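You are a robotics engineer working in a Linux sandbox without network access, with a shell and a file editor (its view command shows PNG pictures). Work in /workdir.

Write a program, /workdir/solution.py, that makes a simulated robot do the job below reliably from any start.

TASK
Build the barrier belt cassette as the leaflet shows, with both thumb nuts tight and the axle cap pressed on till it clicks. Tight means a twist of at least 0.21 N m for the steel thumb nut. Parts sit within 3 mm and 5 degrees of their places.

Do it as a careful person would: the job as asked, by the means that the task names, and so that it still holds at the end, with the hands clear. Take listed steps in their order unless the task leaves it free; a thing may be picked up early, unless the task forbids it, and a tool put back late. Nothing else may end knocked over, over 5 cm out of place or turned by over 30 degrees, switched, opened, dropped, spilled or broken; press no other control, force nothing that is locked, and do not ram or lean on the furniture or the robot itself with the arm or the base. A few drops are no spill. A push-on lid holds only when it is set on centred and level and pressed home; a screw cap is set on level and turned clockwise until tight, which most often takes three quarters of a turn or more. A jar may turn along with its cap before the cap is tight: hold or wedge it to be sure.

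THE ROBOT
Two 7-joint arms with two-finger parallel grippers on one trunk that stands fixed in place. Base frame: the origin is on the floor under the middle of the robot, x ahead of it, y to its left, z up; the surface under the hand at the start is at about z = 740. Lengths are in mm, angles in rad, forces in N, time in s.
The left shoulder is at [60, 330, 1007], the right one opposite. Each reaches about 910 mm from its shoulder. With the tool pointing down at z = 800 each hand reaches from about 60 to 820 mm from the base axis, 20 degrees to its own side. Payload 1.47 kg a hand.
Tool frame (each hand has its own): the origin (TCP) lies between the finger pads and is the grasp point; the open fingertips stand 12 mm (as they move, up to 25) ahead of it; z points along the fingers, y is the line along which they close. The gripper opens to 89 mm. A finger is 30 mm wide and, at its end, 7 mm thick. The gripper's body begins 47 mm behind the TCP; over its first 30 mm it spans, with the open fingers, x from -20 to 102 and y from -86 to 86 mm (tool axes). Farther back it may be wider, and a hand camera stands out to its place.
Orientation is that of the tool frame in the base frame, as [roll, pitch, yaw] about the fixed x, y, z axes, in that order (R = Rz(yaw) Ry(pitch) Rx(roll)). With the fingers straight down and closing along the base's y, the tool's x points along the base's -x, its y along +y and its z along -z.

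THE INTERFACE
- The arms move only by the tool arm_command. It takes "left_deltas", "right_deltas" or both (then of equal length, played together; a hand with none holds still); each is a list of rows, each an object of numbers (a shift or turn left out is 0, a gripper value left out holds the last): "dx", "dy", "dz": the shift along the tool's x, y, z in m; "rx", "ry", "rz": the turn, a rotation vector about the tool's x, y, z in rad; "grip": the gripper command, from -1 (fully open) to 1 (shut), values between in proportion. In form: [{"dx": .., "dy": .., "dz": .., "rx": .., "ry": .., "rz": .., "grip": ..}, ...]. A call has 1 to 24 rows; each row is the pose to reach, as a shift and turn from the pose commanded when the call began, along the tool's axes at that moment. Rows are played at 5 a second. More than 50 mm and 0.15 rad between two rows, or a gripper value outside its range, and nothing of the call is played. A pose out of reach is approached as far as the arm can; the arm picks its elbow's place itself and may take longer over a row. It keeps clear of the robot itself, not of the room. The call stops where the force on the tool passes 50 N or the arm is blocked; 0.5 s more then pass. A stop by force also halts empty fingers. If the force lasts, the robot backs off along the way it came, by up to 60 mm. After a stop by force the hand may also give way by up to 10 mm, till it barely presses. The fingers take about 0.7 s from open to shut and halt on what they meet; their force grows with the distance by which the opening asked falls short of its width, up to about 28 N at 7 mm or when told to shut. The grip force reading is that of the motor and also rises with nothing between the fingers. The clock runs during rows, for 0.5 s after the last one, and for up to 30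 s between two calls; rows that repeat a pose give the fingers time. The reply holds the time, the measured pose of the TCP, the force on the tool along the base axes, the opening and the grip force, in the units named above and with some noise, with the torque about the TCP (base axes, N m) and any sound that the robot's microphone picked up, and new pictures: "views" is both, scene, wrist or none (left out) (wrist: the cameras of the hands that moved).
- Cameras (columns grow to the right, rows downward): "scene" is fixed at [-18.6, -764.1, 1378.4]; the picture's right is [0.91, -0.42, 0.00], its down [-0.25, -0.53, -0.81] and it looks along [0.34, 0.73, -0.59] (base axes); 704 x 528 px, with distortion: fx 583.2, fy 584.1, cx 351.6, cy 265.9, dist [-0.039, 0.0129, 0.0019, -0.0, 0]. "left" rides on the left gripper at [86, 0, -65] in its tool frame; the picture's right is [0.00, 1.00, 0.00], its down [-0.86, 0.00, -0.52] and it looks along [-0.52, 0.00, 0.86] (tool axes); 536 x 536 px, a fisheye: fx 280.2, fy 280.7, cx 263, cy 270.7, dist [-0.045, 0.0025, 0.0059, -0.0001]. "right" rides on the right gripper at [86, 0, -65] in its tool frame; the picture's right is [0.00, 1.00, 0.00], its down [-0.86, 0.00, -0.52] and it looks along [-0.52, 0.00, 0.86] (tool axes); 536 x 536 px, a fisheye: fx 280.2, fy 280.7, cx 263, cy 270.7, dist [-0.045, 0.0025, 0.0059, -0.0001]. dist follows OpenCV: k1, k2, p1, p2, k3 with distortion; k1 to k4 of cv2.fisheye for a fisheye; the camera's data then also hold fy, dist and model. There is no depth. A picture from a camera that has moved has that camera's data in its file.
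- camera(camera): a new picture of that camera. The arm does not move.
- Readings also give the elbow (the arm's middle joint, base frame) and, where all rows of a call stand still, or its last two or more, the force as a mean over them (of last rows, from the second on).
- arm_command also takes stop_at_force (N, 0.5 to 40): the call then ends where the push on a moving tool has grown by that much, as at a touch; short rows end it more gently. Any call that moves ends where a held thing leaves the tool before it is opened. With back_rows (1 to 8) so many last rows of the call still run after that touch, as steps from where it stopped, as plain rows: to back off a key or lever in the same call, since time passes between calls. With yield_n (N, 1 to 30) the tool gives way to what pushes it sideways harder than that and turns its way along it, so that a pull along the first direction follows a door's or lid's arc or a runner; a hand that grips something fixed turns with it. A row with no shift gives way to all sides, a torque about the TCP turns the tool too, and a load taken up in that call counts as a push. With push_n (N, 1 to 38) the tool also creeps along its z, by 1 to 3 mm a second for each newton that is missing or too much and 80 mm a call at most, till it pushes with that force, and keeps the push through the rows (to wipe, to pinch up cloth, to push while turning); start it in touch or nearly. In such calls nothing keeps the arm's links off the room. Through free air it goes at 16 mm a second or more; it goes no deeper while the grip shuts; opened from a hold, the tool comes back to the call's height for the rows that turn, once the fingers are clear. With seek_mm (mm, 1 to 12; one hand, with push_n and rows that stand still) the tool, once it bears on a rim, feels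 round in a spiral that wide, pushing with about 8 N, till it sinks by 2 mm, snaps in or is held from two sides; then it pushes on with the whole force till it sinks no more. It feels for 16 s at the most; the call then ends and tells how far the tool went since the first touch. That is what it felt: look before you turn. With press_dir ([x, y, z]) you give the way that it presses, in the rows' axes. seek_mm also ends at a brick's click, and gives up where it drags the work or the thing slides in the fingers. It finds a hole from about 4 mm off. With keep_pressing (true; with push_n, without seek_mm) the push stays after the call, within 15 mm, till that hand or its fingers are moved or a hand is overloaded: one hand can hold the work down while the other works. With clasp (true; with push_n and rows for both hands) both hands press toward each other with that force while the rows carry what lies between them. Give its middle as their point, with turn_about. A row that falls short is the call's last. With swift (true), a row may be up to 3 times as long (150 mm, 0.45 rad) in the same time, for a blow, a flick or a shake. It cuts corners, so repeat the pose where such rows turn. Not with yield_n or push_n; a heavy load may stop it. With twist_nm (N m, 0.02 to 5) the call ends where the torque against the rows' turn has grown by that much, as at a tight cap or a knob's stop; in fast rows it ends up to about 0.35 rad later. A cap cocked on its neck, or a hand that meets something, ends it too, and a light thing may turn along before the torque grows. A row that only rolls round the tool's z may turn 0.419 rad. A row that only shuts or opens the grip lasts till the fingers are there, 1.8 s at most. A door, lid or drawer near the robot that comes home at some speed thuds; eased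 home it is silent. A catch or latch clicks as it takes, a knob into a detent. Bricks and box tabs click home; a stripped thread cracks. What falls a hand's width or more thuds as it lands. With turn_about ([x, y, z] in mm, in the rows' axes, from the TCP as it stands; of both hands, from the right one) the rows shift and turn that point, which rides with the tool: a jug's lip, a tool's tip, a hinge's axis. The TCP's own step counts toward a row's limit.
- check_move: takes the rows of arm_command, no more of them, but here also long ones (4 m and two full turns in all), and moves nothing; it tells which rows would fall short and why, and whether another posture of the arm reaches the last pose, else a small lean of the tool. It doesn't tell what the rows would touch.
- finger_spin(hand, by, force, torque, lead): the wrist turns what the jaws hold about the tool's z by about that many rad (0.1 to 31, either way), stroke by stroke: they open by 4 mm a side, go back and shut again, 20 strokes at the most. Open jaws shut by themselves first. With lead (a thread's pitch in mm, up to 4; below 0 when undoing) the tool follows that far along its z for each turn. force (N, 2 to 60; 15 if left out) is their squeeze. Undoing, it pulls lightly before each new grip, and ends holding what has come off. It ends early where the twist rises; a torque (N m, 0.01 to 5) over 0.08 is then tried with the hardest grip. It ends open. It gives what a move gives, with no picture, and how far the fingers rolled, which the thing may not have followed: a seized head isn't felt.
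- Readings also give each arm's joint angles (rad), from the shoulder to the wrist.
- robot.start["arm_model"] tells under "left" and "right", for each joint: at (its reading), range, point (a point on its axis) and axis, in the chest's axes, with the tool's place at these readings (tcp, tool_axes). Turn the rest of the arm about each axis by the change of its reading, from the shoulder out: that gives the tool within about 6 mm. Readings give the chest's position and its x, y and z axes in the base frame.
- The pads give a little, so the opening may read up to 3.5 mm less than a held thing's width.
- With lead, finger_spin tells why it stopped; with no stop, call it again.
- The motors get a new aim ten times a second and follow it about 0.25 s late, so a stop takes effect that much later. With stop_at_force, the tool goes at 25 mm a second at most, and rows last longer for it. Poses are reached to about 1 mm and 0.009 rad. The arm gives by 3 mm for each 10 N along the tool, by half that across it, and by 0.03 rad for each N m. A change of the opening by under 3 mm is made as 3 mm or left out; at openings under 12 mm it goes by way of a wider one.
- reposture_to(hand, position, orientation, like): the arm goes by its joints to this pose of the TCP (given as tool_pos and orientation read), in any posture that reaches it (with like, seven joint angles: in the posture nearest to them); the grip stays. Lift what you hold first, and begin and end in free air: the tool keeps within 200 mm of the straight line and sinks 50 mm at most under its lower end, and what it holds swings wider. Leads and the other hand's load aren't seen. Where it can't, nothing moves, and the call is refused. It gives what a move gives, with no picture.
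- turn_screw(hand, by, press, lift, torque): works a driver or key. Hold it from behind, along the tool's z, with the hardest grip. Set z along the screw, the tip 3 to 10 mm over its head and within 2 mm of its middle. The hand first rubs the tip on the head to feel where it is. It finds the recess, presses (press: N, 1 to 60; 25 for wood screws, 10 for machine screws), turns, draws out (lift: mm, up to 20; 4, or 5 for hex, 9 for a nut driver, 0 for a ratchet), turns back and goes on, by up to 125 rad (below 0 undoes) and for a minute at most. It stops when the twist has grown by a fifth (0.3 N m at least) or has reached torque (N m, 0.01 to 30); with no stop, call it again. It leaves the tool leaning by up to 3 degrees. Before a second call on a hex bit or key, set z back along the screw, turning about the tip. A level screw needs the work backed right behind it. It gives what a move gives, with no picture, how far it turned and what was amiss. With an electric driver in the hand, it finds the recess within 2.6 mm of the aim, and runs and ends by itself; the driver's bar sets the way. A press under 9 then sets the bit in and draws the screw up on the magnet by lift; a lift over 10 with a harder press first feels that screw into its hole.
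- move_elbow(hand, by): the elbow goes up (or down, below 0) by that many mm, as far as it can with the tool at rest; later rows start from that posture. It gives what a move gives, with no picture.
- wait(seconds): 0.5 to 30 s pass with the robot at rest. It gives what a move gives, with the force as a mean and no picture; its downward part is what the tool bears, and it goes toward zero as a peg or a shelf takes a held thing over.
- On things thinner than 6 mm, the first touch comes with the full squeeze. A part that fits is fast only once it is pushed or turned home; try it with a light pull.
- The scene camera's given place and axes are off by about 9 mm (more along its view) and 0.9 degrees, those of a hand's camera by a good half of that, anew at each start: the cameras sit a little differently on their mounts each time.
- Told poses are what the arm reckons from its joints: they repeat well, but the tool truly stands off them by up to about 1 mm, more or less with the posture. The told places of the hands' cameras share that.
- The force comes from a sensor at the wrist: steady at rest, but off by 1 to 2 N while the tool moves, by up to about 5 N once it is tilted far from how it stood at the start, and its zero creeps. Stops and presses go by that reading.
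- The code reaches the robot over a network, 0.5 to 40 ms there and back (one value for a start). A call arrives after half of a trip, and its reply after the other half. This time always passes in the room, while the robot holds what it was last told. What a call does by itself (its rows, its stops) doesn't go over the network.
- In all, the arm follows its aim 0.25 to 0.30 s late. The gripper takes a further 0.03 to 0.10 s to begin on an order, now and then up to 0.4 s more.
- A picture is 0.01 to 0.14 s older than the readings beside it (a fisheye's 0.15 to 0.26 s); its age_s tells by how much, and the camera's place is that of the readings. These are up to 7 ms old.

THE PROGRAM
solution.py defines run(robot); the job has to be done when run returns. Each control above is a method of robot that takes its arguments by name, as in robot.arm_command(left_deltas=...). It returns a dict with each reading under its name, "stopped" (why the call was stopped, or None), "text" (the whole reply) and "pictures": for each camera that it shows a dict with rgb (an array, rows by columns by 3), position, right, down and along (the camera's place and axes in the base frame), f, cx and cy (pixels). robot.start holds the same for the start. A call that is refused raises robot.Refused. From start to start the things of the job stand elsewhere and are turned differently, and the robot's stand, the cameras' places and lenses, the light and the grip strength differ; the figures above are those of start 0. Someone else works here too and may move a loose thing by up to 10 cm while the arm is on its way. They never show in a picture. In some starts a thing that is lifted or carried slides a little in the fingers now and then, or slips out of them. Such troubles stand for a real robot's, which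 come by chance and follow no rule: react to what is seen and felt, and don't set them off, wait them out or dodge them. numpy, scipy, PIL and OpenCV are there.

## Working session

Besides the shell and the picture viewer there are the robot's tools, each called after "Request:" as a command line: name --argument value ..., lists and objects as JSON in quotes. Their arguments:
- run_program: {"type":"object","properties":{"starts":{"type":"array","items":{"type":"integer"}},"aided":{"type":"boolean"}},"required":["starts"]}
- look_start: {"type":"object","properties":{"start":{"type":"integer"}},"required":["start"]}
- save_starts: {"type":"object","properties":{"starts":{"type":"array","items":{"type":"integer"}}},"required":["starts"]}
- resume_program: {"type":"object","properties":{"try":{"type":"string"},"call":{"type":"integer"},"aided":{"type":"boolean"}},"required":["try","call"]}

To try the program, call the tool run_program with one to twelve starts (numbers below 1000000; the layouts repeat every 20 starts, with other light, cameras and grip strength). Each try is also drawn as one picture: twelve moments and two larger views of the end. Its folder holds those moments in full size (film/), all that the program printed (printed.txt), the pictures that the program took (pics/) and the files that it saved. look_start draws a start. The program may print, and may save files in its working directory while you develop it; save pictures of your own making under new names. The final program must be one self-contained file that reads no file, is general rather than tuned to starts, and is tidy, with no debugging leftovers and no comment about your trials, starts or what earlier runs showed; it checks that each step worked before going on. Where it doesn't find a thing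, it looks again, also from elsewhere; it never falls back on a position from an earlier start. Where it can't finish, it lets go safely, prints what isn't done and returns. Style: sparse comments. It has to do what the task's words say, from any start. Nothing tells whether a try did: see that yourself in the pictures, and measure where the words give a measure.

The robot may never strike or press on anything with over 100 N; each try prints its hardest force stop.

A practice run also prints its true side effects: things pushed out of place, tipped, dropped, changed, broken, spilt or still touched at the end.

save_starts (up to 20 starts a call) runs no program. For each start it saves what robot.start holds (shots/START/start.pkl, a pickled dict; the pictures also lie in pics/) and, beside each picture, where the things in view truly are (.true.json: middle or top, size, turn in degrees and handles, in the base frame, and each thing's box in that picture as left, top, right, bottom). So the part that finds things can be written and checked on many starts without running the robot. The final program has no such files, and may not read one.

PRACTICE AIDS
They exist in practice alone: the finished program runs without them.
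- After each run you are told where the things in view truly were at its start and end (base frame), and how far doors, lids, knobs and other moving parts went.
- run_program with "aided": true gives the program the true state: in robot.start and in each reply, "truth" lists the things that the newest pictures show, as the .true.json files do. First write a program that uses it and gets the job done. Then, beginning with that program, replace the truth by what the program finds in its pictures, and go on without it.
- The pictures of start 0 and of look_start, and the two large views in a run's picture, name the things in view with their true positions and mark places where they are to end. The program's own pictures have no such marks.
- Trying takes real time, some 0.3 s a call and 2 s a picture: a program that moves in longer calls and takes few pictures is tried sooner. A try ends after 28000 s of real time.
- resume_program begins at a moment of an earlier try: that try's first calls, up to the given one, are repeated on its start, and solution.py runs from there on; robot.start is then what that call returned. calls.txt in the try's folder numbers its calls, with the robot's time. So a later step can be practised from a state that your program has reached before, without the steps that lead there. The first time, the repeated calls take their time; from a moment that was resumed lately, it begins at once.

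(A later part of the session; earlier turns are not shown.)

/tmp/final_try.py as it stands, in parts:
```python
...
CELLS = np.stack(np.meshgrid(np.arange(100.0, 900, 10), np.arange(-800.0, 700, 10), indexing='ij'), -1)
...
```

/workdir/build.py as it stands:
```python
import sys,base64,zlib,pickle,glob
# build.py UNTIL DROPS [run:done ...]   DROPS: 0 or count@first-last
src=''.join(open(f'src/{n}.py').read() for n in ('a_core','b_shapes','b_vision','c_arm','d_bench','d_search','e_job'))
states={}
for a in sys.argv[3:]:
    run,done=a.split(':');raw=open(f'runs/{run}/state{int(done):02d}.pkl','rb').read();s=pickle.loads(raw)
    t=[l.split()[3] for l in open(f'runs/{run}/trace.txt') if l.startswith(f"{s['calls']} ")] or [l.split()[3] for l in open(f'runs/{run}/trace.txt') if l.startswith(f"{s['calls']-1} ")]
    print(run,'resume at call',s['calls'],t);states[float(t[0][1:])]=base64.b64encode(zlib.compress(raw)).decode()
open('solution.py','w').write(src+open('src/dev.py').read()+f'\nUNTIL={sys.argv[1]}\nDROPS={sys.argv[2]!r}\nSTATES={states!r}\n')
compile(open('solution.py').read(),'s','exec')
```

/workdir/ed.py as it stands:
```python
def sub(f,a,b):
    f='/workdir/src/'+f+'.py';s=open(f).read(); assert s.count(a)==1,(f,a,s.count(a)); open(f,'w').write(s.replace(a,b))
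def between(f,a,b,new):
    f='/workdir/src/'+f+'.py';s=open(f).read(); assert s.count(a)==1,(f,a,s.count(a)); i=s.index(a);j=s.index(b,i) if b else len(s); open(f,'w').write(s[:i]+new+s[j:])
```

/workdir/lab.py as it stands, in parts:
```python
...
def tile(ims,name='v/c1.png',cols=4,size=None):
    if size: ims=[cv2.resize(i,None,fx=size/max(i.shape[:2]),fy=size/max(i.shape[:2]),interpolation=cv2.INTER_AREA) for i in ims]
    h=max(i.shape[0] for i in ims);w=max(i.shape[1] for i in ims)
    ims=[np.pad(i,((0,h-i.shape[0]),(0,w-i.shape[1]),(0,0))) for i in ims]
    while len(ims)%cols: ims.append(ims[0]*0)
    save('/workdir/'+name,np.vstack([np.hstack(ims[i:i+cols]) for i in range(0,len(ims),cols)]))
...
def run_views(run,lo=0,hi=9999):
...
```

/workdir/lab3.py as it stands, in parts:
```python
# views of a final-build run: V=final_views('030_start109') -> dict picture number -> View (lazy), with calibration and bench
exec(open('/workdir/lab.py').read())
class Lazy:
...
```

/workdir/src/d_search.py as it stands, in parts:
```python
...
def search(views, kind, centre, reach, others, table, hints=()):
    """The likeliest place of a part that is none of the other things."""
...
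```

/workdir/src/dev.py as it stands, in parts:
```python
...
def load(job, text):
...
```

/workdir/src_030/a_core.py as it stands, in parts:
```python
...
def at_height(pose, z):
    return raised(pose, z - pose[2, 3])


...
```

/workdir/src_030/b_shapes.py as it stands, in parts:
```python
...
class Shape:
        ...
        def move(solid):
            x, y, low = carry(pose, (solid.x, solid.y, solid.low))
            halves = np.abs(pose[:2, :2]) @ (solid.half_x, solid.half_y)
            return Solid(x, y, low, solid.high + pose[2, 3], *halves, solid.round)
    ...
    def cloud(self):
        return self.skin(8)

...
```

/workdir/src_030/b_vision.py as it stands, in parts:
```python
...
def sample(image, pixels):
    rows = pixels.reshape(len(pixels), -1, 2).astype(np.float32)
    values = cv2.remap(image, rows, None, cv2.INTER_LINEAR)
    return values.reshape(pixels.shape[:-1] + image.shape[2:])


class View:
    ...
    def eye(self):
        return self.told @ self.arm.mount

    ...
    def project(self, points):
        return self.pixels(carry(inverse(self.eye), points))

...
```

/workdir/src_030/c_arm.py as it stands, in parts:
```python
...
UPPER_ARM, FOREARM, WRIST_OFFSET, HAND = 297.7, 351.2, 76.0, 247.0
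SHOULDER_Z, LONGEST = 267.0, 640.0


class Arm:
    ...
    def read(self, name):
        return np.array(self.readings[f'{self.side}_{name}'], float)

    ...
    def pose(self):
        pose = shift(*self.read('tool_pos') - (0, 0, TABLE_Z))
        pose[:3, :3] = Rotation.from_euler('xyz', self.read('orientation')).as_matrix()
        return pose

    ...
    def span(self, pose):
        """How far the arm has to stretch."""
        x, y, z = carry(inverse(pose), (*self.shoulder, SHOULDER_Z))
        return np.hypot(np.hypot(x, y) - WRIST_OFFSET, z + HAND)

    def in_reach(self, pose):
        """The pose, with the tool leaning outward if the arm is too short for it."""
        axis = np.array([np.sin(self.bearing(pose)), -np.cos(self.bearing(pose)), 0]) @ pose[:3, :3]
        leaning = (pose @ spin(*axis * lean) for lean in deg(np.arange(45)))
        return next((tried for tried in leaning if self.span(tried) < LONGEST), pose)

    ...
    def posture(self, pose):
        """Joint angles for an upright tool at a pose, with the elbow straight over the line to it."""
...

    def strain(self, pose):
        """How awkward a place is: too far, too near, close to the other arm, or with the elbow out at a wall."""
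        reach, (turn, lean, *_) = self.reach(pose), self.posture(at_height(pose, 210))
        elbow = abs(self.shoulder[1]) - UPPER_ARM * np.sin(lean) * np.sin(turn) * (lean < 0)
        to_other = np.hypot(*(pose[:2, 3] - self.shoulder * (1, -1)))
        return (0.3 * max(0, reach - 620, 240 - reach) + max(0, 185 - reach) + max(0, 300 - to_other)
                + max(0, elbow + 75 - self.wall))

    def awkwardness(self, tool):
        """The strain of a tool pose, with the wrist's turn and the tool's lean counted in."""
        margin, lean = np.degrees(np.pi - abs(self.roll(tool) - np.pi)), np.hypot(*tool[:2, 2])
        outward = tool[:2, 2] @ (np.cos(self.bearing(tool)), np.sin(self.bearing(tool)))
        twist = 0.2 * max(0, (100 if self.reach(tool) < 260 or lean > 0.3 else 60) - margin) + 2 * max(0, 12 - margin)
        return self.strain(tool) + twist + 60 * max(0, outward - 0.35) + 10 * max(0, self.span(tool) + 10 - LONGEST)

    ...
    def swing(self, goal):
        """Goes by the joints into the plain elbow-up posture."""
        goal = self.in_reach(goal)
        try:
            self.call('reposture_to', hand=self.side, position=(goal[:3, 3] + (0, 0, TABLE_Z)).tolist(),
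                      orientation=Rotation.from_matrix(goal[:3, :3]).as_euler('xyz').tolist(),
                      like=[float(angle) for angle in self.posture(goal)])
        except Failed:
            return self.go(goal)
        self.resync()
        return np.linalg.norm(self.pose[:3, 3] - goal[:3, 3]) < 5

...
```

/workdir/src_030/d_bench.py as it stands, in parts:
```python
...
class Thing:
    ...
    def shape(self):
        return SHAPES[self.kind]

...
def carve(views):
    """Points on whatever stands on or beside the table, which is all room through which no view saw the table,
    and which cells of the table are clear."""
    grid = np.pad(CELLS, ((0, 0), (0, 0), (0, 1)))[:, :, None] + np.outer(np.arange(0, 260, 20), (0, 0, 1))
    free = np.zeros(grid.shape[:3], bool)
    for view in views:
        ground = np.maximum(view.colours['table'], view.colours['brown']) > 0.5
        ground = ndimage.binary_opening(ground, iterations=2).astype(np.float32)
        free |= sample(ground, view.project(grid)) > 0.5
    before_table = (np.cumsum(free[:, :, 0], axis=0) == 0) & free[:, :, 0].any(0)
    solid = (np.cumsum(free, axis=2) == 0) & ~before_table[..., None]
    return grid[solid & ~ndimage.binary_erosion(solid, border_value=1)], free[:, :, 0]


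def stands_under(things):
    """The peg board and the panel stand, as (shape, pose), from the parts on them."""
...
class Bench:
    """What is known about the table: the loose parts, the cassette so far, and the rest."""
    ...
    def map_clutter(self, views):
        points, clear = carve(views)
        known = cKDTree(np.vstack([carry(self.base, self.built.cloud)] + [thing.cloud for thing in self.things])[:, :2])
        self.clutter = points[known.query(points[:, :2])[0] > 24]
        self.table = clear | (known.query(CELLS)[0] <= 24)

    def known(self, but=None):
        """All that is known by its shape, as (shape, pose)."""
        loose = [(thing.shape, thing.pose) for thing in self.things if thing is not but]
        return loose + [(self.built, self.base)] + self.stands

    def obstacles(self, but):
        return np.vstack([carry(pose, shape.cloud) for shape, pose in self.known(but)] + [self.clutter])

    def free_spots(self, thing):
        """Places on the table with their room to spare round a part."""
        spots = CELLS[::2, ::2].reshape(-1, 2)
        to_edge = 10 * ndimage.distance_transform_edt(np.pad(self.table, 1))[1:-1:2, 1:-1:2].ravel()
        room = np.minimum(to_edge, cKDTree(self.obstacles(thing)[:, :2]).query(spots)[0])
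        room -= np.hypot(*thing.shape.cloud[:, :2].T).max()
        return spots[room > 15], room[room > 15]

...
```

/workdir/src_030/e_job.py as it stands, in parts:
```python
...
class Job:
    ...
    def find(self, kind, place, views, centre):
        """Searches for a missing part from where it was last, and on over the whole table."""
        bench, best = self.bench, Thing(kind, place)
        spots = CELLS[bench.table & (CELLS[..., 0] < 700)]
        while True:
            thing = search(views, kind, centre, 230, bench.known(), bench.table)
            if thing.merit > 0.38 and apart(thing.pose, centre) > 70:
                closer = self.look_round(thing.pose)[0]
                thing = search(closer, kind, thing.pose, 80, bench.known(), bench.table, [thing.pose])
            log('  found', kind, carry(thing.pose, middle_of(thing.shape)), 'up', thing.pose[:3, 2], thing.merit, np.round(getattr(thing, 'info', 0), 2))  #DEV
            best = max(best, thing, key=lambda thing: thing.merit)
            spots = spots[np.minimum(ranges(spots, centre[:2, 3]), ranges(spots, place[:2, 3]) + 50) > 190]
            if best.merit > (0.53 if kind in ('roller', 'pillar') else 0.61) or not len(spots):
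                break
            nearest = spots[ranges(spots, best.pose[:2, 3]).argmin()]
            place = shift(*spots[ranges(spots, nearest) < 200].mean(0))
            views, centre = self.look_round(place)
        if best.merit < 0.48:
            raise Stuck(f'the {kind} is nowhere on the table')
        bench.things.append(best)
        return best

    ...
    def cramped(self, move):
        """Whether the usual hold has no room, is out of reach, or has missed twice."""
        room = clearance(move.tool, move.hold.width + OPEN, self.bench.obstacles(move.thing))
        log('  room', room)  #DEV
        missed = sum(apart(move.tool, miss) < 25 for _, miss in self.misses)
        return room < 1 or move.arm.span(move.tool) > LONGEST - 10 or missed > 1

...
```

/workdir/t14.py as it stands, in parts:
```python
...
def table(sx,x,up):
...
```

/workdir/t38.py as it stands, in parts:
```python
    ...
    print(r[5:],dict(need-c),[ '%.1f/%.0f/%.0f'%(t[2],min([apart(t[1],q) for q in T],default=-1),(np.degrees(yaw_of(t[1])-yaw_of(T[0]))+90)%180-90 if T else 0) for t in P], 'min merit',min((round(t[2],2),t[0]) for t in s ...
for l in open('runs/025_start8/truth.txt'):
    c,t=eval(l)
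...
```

Request:
run_program --starts '[16]'

```text
start 16: the program ran to its end; ended at 215 s after 84 calls; force stops 0; side effects: none; picture: runs/037_start16/film.png
truly, at the start (base frame, mm): cassette base middle [380.0, -125.0, 809.0], turned -103.0 degrees; nylon bush middle [247.0, -323.0, 747.0], turned 11.0 degrees; nylon bush middle [522.0, -65.0, 747.0], turned 20.0 degrees; spring drum middle [505.0, -276.0, 747.0], turned -70.0 degrees; red belt spool middle [256.0, -516.0, 765.0], turned 147.0 degrees; brake pad middle [259.0, -425.0, 747.0], turned 120.0 degrees; brake pad middle [400.0, -517.0, 747.0], turned 25.0 degrees; corner pillar middle [266.0, 198.0, 799.0], turned -72.0 degrees; corner pillar middle [283.0, 146.0, 799.0], turned -72.0 degrees; corner pillar middle [323.0, 217.0, 799.0], turned -72.0 degrees; corner pillar middle [340.0, 164.0, 799.0], turned -72.0 degrees; belt roller middle [299.0, 94.0, 796.0], turned -72.0 degrees; belt roller middle [356.0, 112.0, 796.0], turned -72.0 degrees; wall panel middle [367.0, -254.0, 798.0], turned -8.0 degrees; wall panel middle [360.0, -303.0, 798.0], turned -8.0 degrees; wall panel middle [354.0, -353.0, 798.0], turned -8.0 degrees
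truly, at the end (base frame, mm): cassette base middle [380.0, -125.0, 809.0], turned -103.0 degrees; nylon bush middle [247.0, -323.0, 747.0], turned 11.0 degrees; nylon bush middle [522.0, -65.0, 747.0], turned 20.0 degrees; spring drum middle [505.0, -276.0, 747.0], turned -70.0 degrees; red belt spool middle [256.0, -516.0, 765.0], turned 147.0 degrees; brake pad middle [259.0, -425.0, 747.0], turned 120.0 degrees; brake pad middle [400.0, -517.0, 747.0], turned 25.0 degrees; corner pillar middle [266.0, 198.0, 799.0], turned -72.0 degrees; corner pillar middle [283.0, 146.0, 799.0], turned -72.0 degrees; corner pillar middle [323.0, 217.0, 799.0], turned -72.0 degrees; corner pillar middle [340.0, 164.0, 799.0], turned -72.0 degrees; belt roller middle [299.0, 94.0, 796.0], turned -72.0 degrees; belt roller middle [356.0, 112.0, 796.0], turned -72.0 degrees; wall panel middle [367.0, -254.0, 798.0], turned -8.0 degrees; wall panel middle [360.0, -303.0, 798.0], turned -8.0 degrees; wall panel middle [354.0, -353.0, 798.0], turned -8.0 degrees
l (266, 198) 0.2 2.0 [(True, (397.0), ([0.41, 0.13, 0.11])), (True, (389.0)), (True, (395.0)), (True, (294.0))]
l (266, 198) 0.2 4.3 [(True, (394.0), ([0.4 , 0.15, 0.12])), (True, (383.0)), (True, (391.0)), (True, (294.0))]
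l (266, 198) 0.4 2.0 [(True, (369.0), ([0.28, 0.25, 0.2 ])), (True, (365.0)), (True, (370.0)), (True, (293.0))]
l (266, 198) 0.4 4.3 [(True, (366.0), ([0.26, 0.26, 0.21])), (True, (359.0)), (True, (364.0)), (True, (294.0))]
l (230, 230) 0.2 2.0 [(True, (409.0), ([0.38, 0.13, 0.11])), (True, (409.0)), (True, (407.0)), (True, (293.0))]
l (230, 230) 0.2 4.3 [(True, (408.0), ([0.37, 0.13, 0.12])), (True, (405.0)), (True, (404.0)), (True, (293.0))]
l (230, 230) 0.4 2.0 [(True, (370.0), ([0.22, 0.24, 0.22])), (True, (377.0)), (True, (367.0)), (True, (293.0))]
l (230, 230) 0.4 4.3 [(True, (369.0), ([0.22, 0.25, 0.22])), (True, (373.0)), (True, (364.0)), (True, (294.0))]
l (250, 150) 0.2 2.0 [(True, (418.0), ([0.61, 0.13, 0.1 ])), (True, (401.0)), (True, (420.0)), (True, (293.0))]
l (250, 150) 0.2 4.3 [(True, (419.0), ([0.62, 0.13, 0.09])), (True, (401.0)), (True, (420.0)), (True, (293.0))]
l (250, 150) 0.4 2.0 [(True, (395.0), ([0.47, 0.25, 0.18])), (True, (383.0)), (True, (397.0)), (True, (293.0))]
l (250, 150) 0.4 4.3 [(True, (389.0), ([0.44, 0.27, 0.21])), (True, (377.0)), (True, (389.0)), (True, (293.0))]
l (300, 60) 0.2 2.0 [(True, (352.0), ([0.62, 0.21, 0.08])), (True, (333.0)), (True, (360.0)), (True, (293.0))]
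l (300, 60) 0.2 4.3 [(True, (356.0), ([0.67, 0.16, 0.06])), (True, (334.0)), (True, (361.0)), (True, (294.0))]
l (300, 60) 0.4 2.0 [(True, (338.0), ([0.42, 0.39, 0.16])), (True, (321.0)), (True, (344.0)), (True, (294.0))]
l (300, 60) 0.4 4.3 [(True, (340.0), ([0.46, 0.36, 0.15])), (True, (323.0)), (True, (344.0)), (True, (294.0))]
r (266, -198) 0 2.0 [(True, (-421.0), ([0.54, 0.02, 0.02])), (True, (-407.0)), (True, (-421.0)), (True, (-293.0))]
r (266, -198) 0 4.3 [(True, (-428.0), ([ 0.57, -0.  , -0.  ])), (True, (-415.0)), (True, (-430.0)), (True, (-293.0))]
r (266, -198) 0.3 2.0 [(True, (-383.0), ([0.35, 0.19, 0.15])), (True, (-376.0)), (True, (-382.0)), (True, (-294.0))]
r (266, -198) 0.3 4.3 [(True, (-376.0), ([0.31, 0.22, 0.17])), (True, (-371.0)), (True, (-377.0)), (True, (-294.0))]
```

```bash
cd /workdir; python3 - <<'E'
from ed import sub,between
sub('c_arm',"SHOULDER_Z, LONGEST = 267.0, 640.0\n","SHOULDER_Z, SHORTEST, LONGEST = 267.0, 134.0, 640.0\nELBOW_IN = np.array([-1.2, 0, 1, 0, 0.7, 0, 0])\n")
between('c_arm',"    def strain(self, pose):","    def awkwardness",'''    def elbow_room(self, pose):
        """How far the elbow keeps from a wall at the table's side. It swings out wide if the arm folds tight."""
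        turn, lean, *_ = self.posture(at_height(pose, 210))
        out = 250 if self.span(pose) < SHORTEST else -UPPER_ARM * np.sin(lean) * np.sin(turn) * (lean < 0)
        return self.wall - 75 - abs(self.shoulder[1]) - out

    def can_reach(self, pose):
        return self.span(pose) < LONGEST - 10 and (self.span(pose) > SHORTEST or self.elbow_room(pose) > 0)

    def strain(self, pose):
        """How awkward a place is: too far, too near, close to the other arm, or with the elbow out at a wall."""
        reach, to_other = self.reach(pose), np.hypot(*(pose[:2, 3] - self.shoulder * (1, -1)))
        return (0.3 * max(0, reach - 620, 240 - reach) + max(0, 185 - reach) + max(0, 300 - to_other)
                + max(0, -self.elbow_room(pose)))

''')
sub('c_arm','''        """Goes by the joints into the plain elbow-up posture."""
        goal = self.in_reach(goal)
''','''        """Goes by the joints into the plain elbow-up posture, with the elbow tucked in near a wall."""
        goal = self.in_reach(goal)
        joints = self.posture(goal) + ELBOW_IN * np.clip((40 - self.elbow_room(goal)) / 130, 0, 0.7)
''')
sub('c_arm',""".as_euler('xyz').tolist(),
                      like=[float(angle) for angle in self.posture(goal)])""",""".as_euler('xyz').tolist(), like=joints.tolist())""")
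sub('e_job',"move.arm.span(move.tool) > LONGEST - 10 or","not move.arm.can_reach(move.tool) or")
sub('d_bench',"""    before_table = (np.cumsum(free[:, :, 0], axis=0) == 0) & free[:, :, 0].any(0)
""","""    patches = ndimage.label(ndimage.binary_erosion(free[:, :, 0], iterations=2))[0]
    top = patches == np.bincount(patches[patches > 0]).argmax()
    clear = ndimage.binary_dilation(top, iterations=4, mask=free[:, :, 0])
    before_table = (np.cumsum(clear, axis=0) == 0) & clear.any(0)
""")
sub('d_bench',"border_value=1)], free[:, :, 0]","border_value=1)], clear")
sub('d_bench',"""        \"\"\"Places on the table with their room to spare round a part.\"\"\"""","""        \"\"\"Places on the table with their room to spare round a part; room toward an edge counts half.\"\"\"""")
sub('d_bench',"room = np.minimum(to_edge, cKD","room = np.minimum(to_edge / 2, cKD")
sub('e_job',"thing = search(views, kind, centre, 230, bench.known(), bench.table)","thing = search(views, kind, centre, 230, bench.known(), bench.table, [place])")
sub('e_job',"in ('roller', 'pillar') else 0.61","in ('roller', 'pillar', 'nut') else 0.61")
E
cat > t67.py <<'E'
exec(open('/workdir/lab.py').read())
from multiprocessing import Pool
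def do(d):
    V=run_views(d,0,70);vs=[V[k] for k in sorted(V)[:15]];s=pickle.load(open(sorted(glob.glob(f'runs/{d}/state*.pkl'))[0],'rb'))
    b=Bench();b.base=s['base'];b.things=[Thing(*t) for t in s['things']];b.stands=stands_under(b.things);b.map_clutter(vs)
    im=np.zeros(b.table.shape+(3,),np.uint8);im[b.table]=(100,160,160)
    for x,y,z in sorted(b.clutter.astype(int).tolist(),key=lambda p:p[2]): im[(x-100)//10,(y+800)//10]=(255,z,0)
    for (x,y),r in zip(*b.free_spots(Thing('lid',np.eye(4)))): im[int(x-100)//10,int(y+800)//10]=(0,0,255)
    im=cv2.resize(im[::-1,::-1],None,fx=2.5,fy=2.5,interpolation=cv2.INTER_NEAREST)
    cv2.putText(im,d[4:]+' %d %d'%tuple(np.percentile(sg*CELLS[b.table&(CELLS[...,0]<400),1],99) for sg in (1,-1)),(5,190),0,.6,(255,255,255),2);return np.pad(im,((2,2),(2,2),(0,0)),constant_values=255)
with Pool(2) as p: tile(p.map(do,['029_start40','029_start53','025_start15','029_start56','025_start8','029_start48','029_start64','029_start54']))
E
python3 t67.py
```

```text
(no output)
```

View /workdir/v/c1.png

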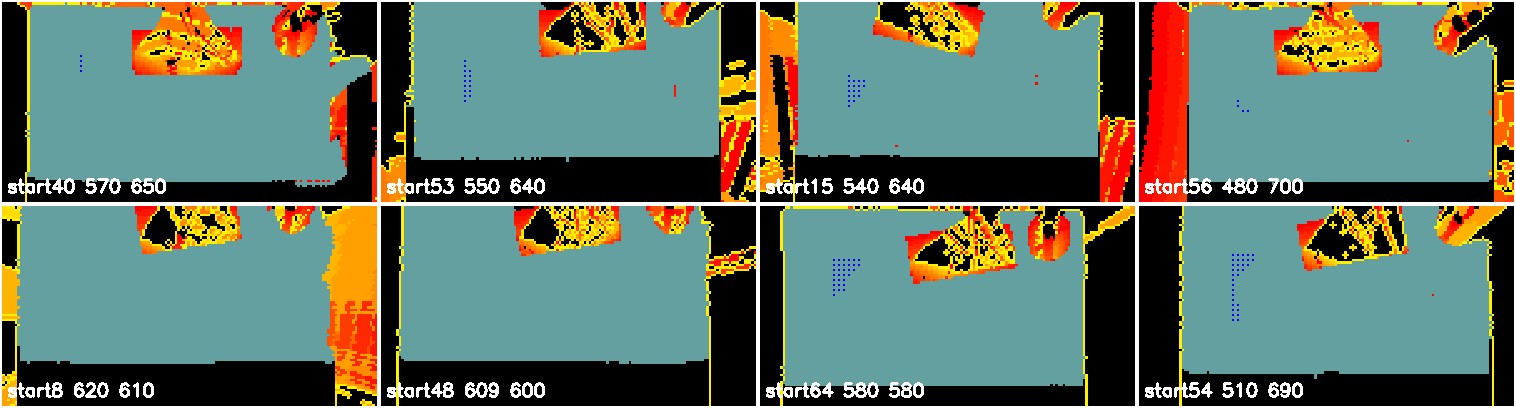

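```bash
cd /workdir; python3 - <<'E'
from ed import sub,between
between('d_bench',"    free = np.zeros(grid.shape[:3], bool)","    before_table =","""    free, teal = np.zeros(grid.shape[:3], bool), np.zeros(grid.shape[:2], bool)
    for view in views:
        ground = np.maximum(view.colours['table'], view.colours['brown']) > 0.5
        ground, pixels = ndimage.binary_opening(ground, iterations=2).astype(np.float32), view.project(grid)
        free |= sample(ground, pixels) > 0.5
        teal |= sample(ground * view.colours['table'], pixels[:, :, 0]) > 0.5
    patches = ndimage.label(ndimage.binary_opening(teal, iterations=3))[0]
    top = cv2.convexHull(cv2.findNonZero(np.uint8(patches == np.bincount(patches[patches > 0]).argmax())))
    clear = free[:, :, 0] & (cv2.fillConvexPoly(np.zeros(teal.shape, np.uint8), top, 1) > 0)
""")
sub('d_bench',"""        room = np.minimum(to_edge / 2, cKDTree(self.obstacles(thing)[:, :2]).query(spots)[0])
        room -= np.hypot(*thing.shape.cloud[:, :2].T).max()
""","""        radius = np.hypot(*thing.shape.cloud[:, :2].T).max()
        room = np.minimum((to_edge - radius) / 2, cKDTree(self.obstacles(thing)[:, :2]).query(spots)[0] - radius)
""")
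s=open('t67.py').read()
s=s.replace("    b=Bench()","    for v in vs: v.arm.mount=s['mounts'][v.arm.side=='left'][0]\n    b=Bench()").replace("'029_start54']","'029_start54','029_start41','025_start6','029_start43','025_start10']")
open('t67.py','w').write(s)
E
python3 t67.py
```

```text
(no output)
```

View /workdir/v/c1.png

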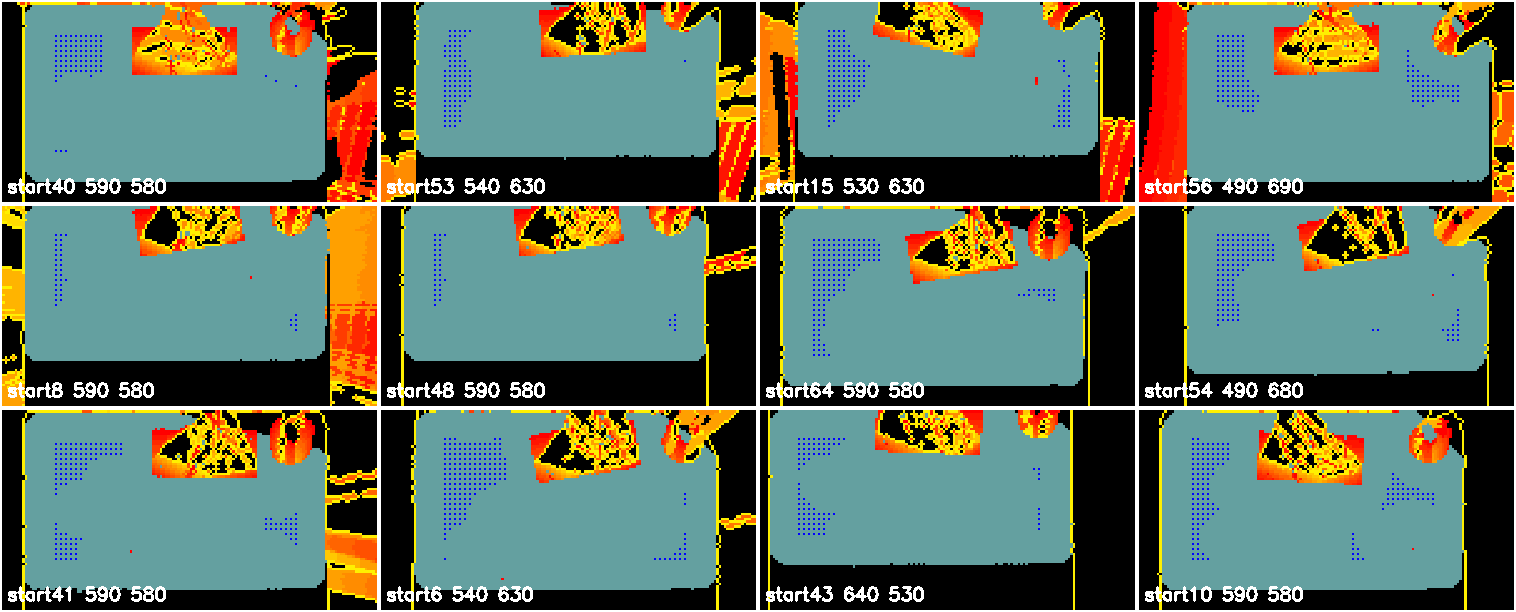

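```bash
cd /workdir; python3 final.py /tmp/x.py; python3 build.py 19 '1@range(16,19)'
```

```text
1923 lines; over 120: 0 max 120 False
```

Request:
run_program --starts '[106,114,270,213,222,252,21,36]' --aided true

```text
start 106: the program ran to its end; ended at 1526 s after 713 calls; force stops 0; side effects: none; picture: runs/038_start106/film.png
truly, at the start (base frame, mm): cassette base middle [302.0, -49.0, 809.0], turned 173.0 degrees; nylon bush middle [518.0, 26.0, 747.0], turned 48.0 degrees; nylon bush middle [607.0, -410.0, 747.0], turned 102.0 degrees; spring drum middle [357.0, -288.0, 747.0], turned -10.0 degrees; red belt spool middle [541.0, -149.0, 765.0], turned 8.0 degrees; brake pad middle [414.0, -86.0, 747.0], turned -106.0 degrees; brake pad middle [422.0, -177.0, 747.0], turned -157.0 degrees; corner pillar middle [261.0, 240.0, 799.0], turned -101.0 degrees; corner pillar middle [250.0, 186.0, 799.0], turned -101.0 degrees; corner pillar middle [320.0, 228.0, 799.0], turned -101.0 degrees; corner pillar middle [309.0, 174.0, 799.0], turned -101.0 degrees; belt roller middle [240.0, 132.0, 796.0], turned -101.0 degrees; belt roller middle [299.0, 120.0, 796.0], turned -101.0 degrees; wall panel middle [455.0, -300.0, 798.0], turned 0.0 degrees; wall panel middle [455.0, -350.0, 798.0], turned 0.0 degrees; wall panel middle [455.0, -400.0, 798.0], turned 0.0 degrees
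truly, at the end (base frame, mm): cassette base middle [302.0, -49.0, 809.0], turned 173.0 degrees; corner pillar middle [260.0, 5.0, 799.0], turned -137.0 degrees; corner pillar middle [345.0, -104.0, 799.0], turned -47.0 degrees; corner pillar middle [357.0, -7.0, 799.0], turned 27.0 degrees; corner pillar middle [247.0, -92.0, 799.0], turned 39.0 degrees; belt roller middle [320.0, 0.0, 796.0], turned 41.0 degrees; belt roller middle [298.0, 3.0, 796.0], turned 26.0 degrees; wall panel middle [296.0, -102.0, 798.0], turned -7.0 degrees; wall panel middle [354.0, -55.0, 798.0], turned 83.0 degrees; wall panel middle [249.0, -42.0, 798.0], turned 83.0 degrees; cassette lid middle [302.0, -49.0, 855.0], turned 83.0 degrees; steel thumb nut middle [344.0, -104.0, 859.0], turned 65.0 degrees; steel thumb nut middle [260.0, 6.0, 859.0], turned -93.0 degrees; axle cap middle [302.0, -49.0, 874.0], turned 112.0 degrees; panel stand middle [455.0, -350.0, 753.0], turned -90.0 degrees

start 114: the program ran to its end; ended at 1931 s after 906 calls; force stops 0; side effects: none; picture: runs/038_start114/film.png
truly, at the start (base frame, mm): cassette base middle [323.0, -75.0, 809.0], turned -171.0 degrees; nylon bush middle [566.0, -47.0, 747.0], turned -115.0 degrees; nylon bush middle [553.0, -294.0, 747.0], turned -6.0 degrees; spring drum middle [495.0, -86.0, 747.0], turned 128.0 degrees; red belt spool middle [325.0, -415.0, 765.0], turned -134.0 degrees; brake pad middle [323.0, -346.0, 747.0], turned 111.0 degrees; brake pad middle [293.0, -284.0, 747.0], turned -73.0 degrees; corner pillar middle [329.0, 179.0, 799.0], turned -97.0 degrees; corner pillar middle [323.0, 124.0, 799.0], turned -97.0 degrees; corner pillar middle [389.0, 171.0, 799.0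], turned -97.0 degrees; corner pillar middle [382.0, 117.0, 799.0], turned -97.0 degrees; belt roller middle [316.0, 69.0, 796.0], turned -97.0 degrees; belt roller middle [376.0, 62.0, 796.0], turned -97.0 degrees; wall panel middle [517.0, -355.0, 798.0], turned 10.0 degrees; wall panel middle [526.0, -404.0, 798.0], turned 10.0 degrees; wall panel middle [535.0, -454.0, 798.0], turned 10.0 degrees
truly, at the end (base frame, mm): cassette base middle [321.0, -75.0, 809.0], turned -171.0 degrees; corner pillar middle [378.0, -116.0, 799.0], turned -44.0 degrees; corner pillar middle [280.0, -131.0, 799.0], turned 62.0 degrees; corner pillar middle [265.0, -34.0, 799.0], turned 61.0 degrees; wall panel middle [330.0, -127.0, 798.0], turned 9.0 degrees; wall panel middle [269.0, -83.0, 798.0], turned 99.0 degrees; cassette lid middle [322.0, -76.0, 855.0], turned -81.0 degrees; steel thumb nut middle [377.0, -116.0, 859.0], turned -48.0 degrees; steel thumb nut middle [265.0, -34.0, 859.0], turned -5.0 degrees; axle cap middle [321.0, -75.0, 874.0], turned 173.0 degrees; panel stand middle [528.0, -405.0, 753.0], turned -82.0 degrees

start 270: the program ran to its end; ended at 1350 s after 625 calls; force stops 0; side effects: none; picture: runs/038_start270/film.png
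truly, at the start (base frame, mm): cassette base middle [388.0, 0.0, 809.0], turned -89.0 degrees; nylon bush middle [528.0, 57.0, 747.0], turned -3.0 degrees; nylon bush middle [503.0, 3.0, 747.0], turned -75.0 degrees; spring drum middle [251.0, 42.0, 747.0], turned 102.0 degrees; red belt spool middle [523.0, -148.0, 765.0], turned -79.0 degrees; brake pad middle [491.0, -67.0, 747.0], turned -74.0 degrees; brake pad middle [236.0, -286.0, 747.0], turned 31.0 degrees; corner pillar middle [249.0, 249.0, 799.0], turned -76.0 degrees; corner pillar middle [262.0, 196.0, 799.0], turned -76.0 degrees; corner pillar middle [307.0, 264.0, 799.0], turned -76.0 degrees; corner pillar middle [320.0, 211.0, 799.0], turned -76.0 degrees; belt roller middle [276.0, 143.0, 796.0], turned -76.0 degrees; belt roller middle [334.0, 157.0, 796.0], turned -76.0 degrees; wall panel middle [355.0, -310.0, 798.0], turned 23.0 degrees; wall panel middle [374.0, -356.0, 798.0], turned 23.0 degrees; wall panel middle [393.0, -402.0, 798.0], turned 23.0 degrees
truly, at the end (base frame, mm): cassette base middle [388.0, 0.0, 809.0], turned -89.0 degrees; corner pillar middle [341.0, -50.0, 799.0], turned 76.0 degrees; corner pillar middle [338.0, 48.0, 799.0], turned 15.0 degrees; corner pillar middle [438.0, -48.0, 799.0], turned 61.0 degrees; belt roller middle [337.0, -13.0, 796.0], turned -30.0 degrees; belt roller middle [337.0, 10.0, 796.0], turned -14.0 degrees; wall panel middle [389.0, -53.0, 798.0], turned 1.0 degrees; cassette lid middle [389.0, 0.0, 855.0], turned -89.0 degrees; steel thumb nut middle [340.0, -50.0, 859.0], turned 38.0 degrees; steel thumb nut middle [436.0, 50.0, 859.0], turned -20.0 degrees; axle cap middle [388.0, 0.0, 874.0], turned 70.0 degrees; panel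 stand middle [373.0, -355.0, 753.0], turned -68.0 degrees

start 213: the program ran to its end; ended at 1898 s after 877 calls; force stops 0; side effects: none; picture: runs/038_start213/film.png
truly, at the start (base frame, mm): cassette base middle [413.0, -92.0, 809.0], turned 117.0 degrees; nylon bush middle [608.0, -113.0, 747.0], turned 178.0 degrees; nylon bush middle [537.0, 16.0, 747.0], turned -150.0 degrees; spring drum middle [396.0, -342.0, 747.0], turned -41.0 degrees; red belt spool middle [600.0, -201.0, 765.0], turned -67.0 degrees; brake pad middle [322.0, -223.0, 747.0], turned -14.0 degrees; brake pad middle [388.0, -203.0, 747.0], turned 52.0 degrees; corner pillar middle [363.0, 263.0, 799.0], turned -95.0 degrees; corner pillar middle [358.0, 208.0, 799.0], turned -95.0 degrees; corner pillar middle [423.0, 257.0, 799.0], turned -95.0 degrees; corner pillar middle [417.0, 202.0, 799.0], turned -95.0 degrees; belt roller middle [352.0, 153.0, 796.0], turned -95.0 degrees; belt roller middle [412.0, 148.0, 796.0], turned -95.0 degrees; wall panel middle [518.0, -350.0, 798.0], turned 4.0 degrees; wall panel middle [521.0, -400.0, 798.0], turned 4.0 degrees; wall panel middle [525.0, -450.0, 798.0], turned 4.0 degrees
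truly, at the end (base frame, mm): cassette base middle [414.0, -92.0, 809.0], turned 118.0 degrees; corner pillar middle [394.0, -159.0, 799.0], turned -36.0 degrees; corner pillar middle [481.0, -113.0, 799.0], turned -36.0 degrees; corner pillar middle [348.0, -72.0, 799.0], turned 22.0 degrees; belt roller middle [465.0, -78.0, 796.0], turned -7.0 degrees; wall panel middle [367.0, -117.0, 798.0], turned -62.0 degrees; wall panel middle [438.0, -139.0, 798.0], turned 28.0 degrees; cassette lid middle [414.0, -92.0, 855.0], turned 118.0 degrees; steel thumb nut middle [435.0, -26.0, 859.0], turned -8.0 degrees; steel thumb nut middle [394.0, -158.0, 859.0], turned 122.0 degrees; axle cap middle [414.0, -92.0, 874.0], turned 23.0 degrees; panel stand middle [521.0, -400.0, 753.0], turned -87.0 degrees

start 222: the program ran to its end; ended at 1421 s after 644 calls; force stops 0; side effects: none; picture: runs/038_start222/film.png
truly, at the start (base frame, mm): cassette base middle [343.0, -160.0, 809.0], turned -63.0 degrees; nylon bush middle [337.0, -547.0, 747.0], turned -72.0 degrees; nylon bush middle [315.0, -468.0, 747.0], turned 20.0 degrees; spring drum middle [271.0, -351.0, 747.0], turned -9.0 degrees; red belt spool middle [498.0, -281.0, 765.0], turned -58.0 degrees; brake pad middle [310.0, -286.0, 747.0], turned -53.0 degrees; brake pad middle [477.0, -195.0, 747.0], turned 93.0 degrees; corner pillar middle [244.0, 101.0, 799.0], turned -94.0 degrees; corner pillar middle [240.0, 46.0, 799.0], turned -94.0 degrees; corner pillar middle [303.0, 97.0, 799.0], turned -94.0 degrees; corner pillar middle [300.0, 42.0, 799.0], turned -94.0 degrees; belt roller middle [236.0, -9.0, 796.0], turned -94.0 degrees; belt roller middle [296.0, -13.0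, 796.0], turned -94.0 degrees; wall panel middle [438.0, -443.0, 798.0], turned 14.0 degrees; wall panel middle [450.0, -492.0, 798.0], turned 14.0 degrees; wall panel middle [462.0, -540.0, 798.0], turned 14.0 degrees
truly, at the end (base frame, mm): cassette base middle [343.0, -160.0, 809.0], turned -63.0 degrees; corner pillar middle [364.0, -94.0, 799.0], turned 112.0 degrees; corner pillar middle [277.0, -138.0, 799.0], turned -158.0 degrees; corner pillar middle [322.0, -226.0, 799.0], turned -157.0 degrees; corner pillar middle [409.0, -182.0, 799.0], turned -53.0 degrees; wall panel middle [390.0, -137.0, 798.0], turned -63.0 degrees; wall panel middle [367.0, -208.0, 798.0], turned 27.0 degrees; wall panel middle [319.0, -113.0, 798.0], turned 27.0 degrees; cassette lid middle [343.0, -161.0, 855.0], turned 117.0 degrees; steel thumb nut middle [321.0, -226.0, 859.0], turned -163.0 degrees; steel thumb nut middle [365.0, -94.0, 859.0], turned 83.0 degrees; axle cap middle [343.0, -160.0, 874.0], turned -39.0 degrees; panel stand middle [450.0, -491.0, 753.0], turned -76.0 degrees

start 252: the program ran to its end; ended at 524 s after 268 calls; force stops 0; side effects: none; picture: runs/038_start252/film.png
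truly, at the start (base frame, mm): cassette base middle [449.0, -19.0, 809.0], turned -167.0 degrees; nylon bush middle [327.0, 93.0, 747.0], turned 157.0 degrees; nylon bush middle [677.0, -25.0, 747.0], turned -48.0 degrees; spring drum middle [547.0, -197.0, 747.0], turned -78.0 degrees; red belt spool middle [611.0, -294.0, 765.0], turned 15.0 degrees; brake pad middle [372.0, -403.0, 747.0], turned -63.0 degrees; brake pad middle [481.0, -124.0, 747.0], turned 177.0 degrees; corner pillar middle [400.0, 206.0, 799.0], turned -80.0 degrees; corner pillar middle [410.0, 152.0, 799.0], turned -80.0 degrees; corner pillar middle [459.0, 216.0, 799.0], turned -80.0 degrees; corner pillar middle [469.0, 162.0, 799.0], turned -80.0 degrees; belt roller middle [419.0, 98.0, 796.0], turned -80.0 degrees; belt roller middle [478.0, 108.0, 796.0], turned -80.0 degrees; wall panel middle [490.0, -315.0, 798.0], turned 1.0 degrees; wall panel middle [491.0, -365.0, 798.0], turned 1.0 degrees; wall panel middle [492.0, -415.0, 798.0], turned 1.0 degrees
truly, at the end (base frame, mm): cassette base middle [448.0, -19.0, 809.0], turned -167.0 degrees; nylon bush middle [327.0, 93.0, 747.0], turned 157.0 degrees; nylon bush middle [677.0, -25.0, 747.0], turned -48.0 degrees; spring drum middle [547.0, -197.0, 747.0], turned -78.0 degrees; red belt spool middle [611.0, -294.0, 765.0], turned 15.0 degrees; brake pad middle [424.0, -25.0, 759.0], turned 13.0 degrees; brake pad middle [456.0, 13.0, 758.0], turned -74.0 degrees; corner pillar middle [400.0, 206.0, 799.0], turned -80.0 degrees; corner pillar middle [410.0, 152.0, 799.0], turned -80.0 degrees; corner pillar middle [459.0, 216.0, 799.0], turned -80.0 degrees; corner pillar middle [469.0, 162.0, 799.0], turned -80.0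 degrees; belt roller middle [419.0, 98.0, 796.0], turned -80.0 degrees; belt roller middle [478.0, 108.0, 796.0], turned -80.0 degrees; wall panel middle [490.0, -315.0, 798.0], turned 1.0 degrees; wall panel middle [491.0, -365.0, 798.0], turned 1.0 degrees; wall panel middle [492.0, -415.0, 798.0], turned 1.0 degrees
FAILED

start 21: the program ran to its end; ended at 1701 s after 800 calls; force stops 0; side effects: none; picture: runs/038_start21/film.png
truly, at the start (base frame, mm): cassette base middle [504.0, 40.0, 809.0], turned -166.0 degrees; nylon bush middle [239.0, -336.0, 747.0], turned 25.0 degrees; nylon bush middle [509.0, -246.0, 747.0], turned -115.0 degrees; spring drum middle [251.0, -124.0, 747.0], turned -134.0 degrees; red belt spool middle [356.0, 46.0, 765.0], turned 117.0 degrees; brake pad middle [308.0, -381.0, 747.0], turned -19.0 degrees; brake pad middle [549.0, -134.0, 747.0], turned -134.0 degrees; corner pillar middle [270.0, 281.0, 799.0], turned -104.0 degrees; corner pillar middle [256.0, 227.0, 799.0], turned -104.0 degrees; corner pillar middle [328.0, 266.0, 799.0], turned -104.0 degrees; corner pillar middle [315.0, 213.0, 799.0], turned -104.0 degrees; belt roller middle [243.0, 174.0, 796.0], turned -104.0 degrees; belt roller middle [301.0, 159.0, 796.0], turned -104.0 degrees; wall panel middle [378.0, -137.0, 798.0], turned 7.0 degrees; wall panel middle [385.0, -187.0, 798.0], turned 7.0 degrees; wall panel middle [391.0, -237.0, 798.0], turned 7.0 degrees
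truly, at the end (base frame, mm): cassette base middle [504.0, 40.0, 809.0], turned -166.0 degrees; spring drum middle [504.0, 40.0, 773.0], turned -63.0 degrees; brake pad middle [480.0, 34.0, 759.0], turned -167.0 degrees; corner pillar middle [563.0, 4.0, 799.0], turned -165.0 degrees; corner pillar middle [445.0, 76.0, 799.0], turned -166.0 degrees; corner pillar middle [540.0, 99.0, 799.0], turned 29.0 degrees; corner pillar middle [468.0, -19.0, 799.0], turned 45.0 degrees; belt roller middle [503.0, 92.0, 796.0], turned 29.0 degrees; belt roller middle [481.0, 87.0, 796.0], turned 40.0 degrees; wall panel middle [555.0, 52.0, 798.0], turned -76.0 degrees; wall panel middle [453.0, 28.0, 798.0], turned -76.0 degrees; wall panel middle [517.0, -11.0, 798.0], turned 14.0 degrees; cassette lid middle [504.0, 40.0, 855.0], turned -76.0 degrees; steel thumb nut middle [445.0, 76.0, 859.0], turned 81.0 degrees; steel thumb nut middle [563.0, 4.0, 859.0], turned -7.0 degrees; axle cap middle [504.0, 40.0, 874.0], turned 37.0 degrees

start 36: the program ran to its end; ended at 2177 s after 1176 calls; force stops 0; side effects: bc nut1 on the floor; picture: runs/038_start36/film.png
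truly, at the start (base frame, mm): cassette base middle [380.0, -125.0, 809.0], turned -103.0 degrees; nylon bush middle [247.0, -323.0, 747.0], turned 11.0 degrees; nylon bush middle [522.0, -65.0, 747.0], turned 20.0 degrees; spring drum middle [505.0, -276.0, 747.0], turned -70.0 degrees; red belt spool middle [256.0, -516.0, 765.0], turned 147.0 degrees; brake pad middle [259.0, -425.0, 747.0], turned 120.0 degrees; brake pad middle [400.0, -517.0, 747.0], turned 25.0 degrees; corner pillar middle [266.0, 198.0, 799.0], turned -72.0 degrees; corner pillar middle [283.0, 146.0, 799.0], turned -72.0 degrees; corner pillar middle [323.0, 217.0, 799.0], turned -72.0 degrees; corner pillar middle [340.0, 164.0, 799.0], turned -72.0 degrees; belt roller middle [299.0, 94.0, 796.0], turned -72.0 degrees; belt roller middle [356.0, 112.0, 796.0], turned -72.0 degrees; wall panel middle [367.0, -254.0, 798.0], turned -8.0 degrees; wall panel middle [360.0, -303.0, 798.0], turned -8.0 degrees; wall panel middle [354.0, -353.0, 798.0], turned -8.0 degrees
truly, at the end (base frame, mm): cassette base middle [379.0, -125.0, 809.0], turned -103.0 degrees; red belt spool middle [379.0, -124.0, 805.0], turned 89.0 degrees; corner pillar middle [438.0, -88.0, 799.0], turned -160.0 degrees; corner pillar middle [320.0, -162.0, 799.0], turned 155.0 degrees; corner pillar middle [343.0, -66.0, 799.0], turned 51.0 degrees; corner pillar middle [417.0, -183.0, 799.0], turned 65.0 degrees; belt roller middle [332.0, -103.0, 796.0], turned -160.0 degrees; belt roller middle [328.0, -125.0, 796.0], turned -41.0 degrees; wall panel middle [391.0, -73.0, 798.0], turned -13.0 degrees; wall panel middle [431.0, -136.0, 798.0], turned -103.0 degrees; wall panel middle [367.0, -176.0, 798.0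], turned -13.0 degrees; cassette lid middle [380.0, -125.0, 855.0], turned -12.0 degrees; steel thumb nut middle [321.0, -162.0, 859.0], turned -7.0 degrees; axle cap middle [301.0, 7.0, 748.0], turned -6.0 degrees; pillar board middle [310.0, 156.0, 756.0], turned -72.0 degrees
FAILED
```

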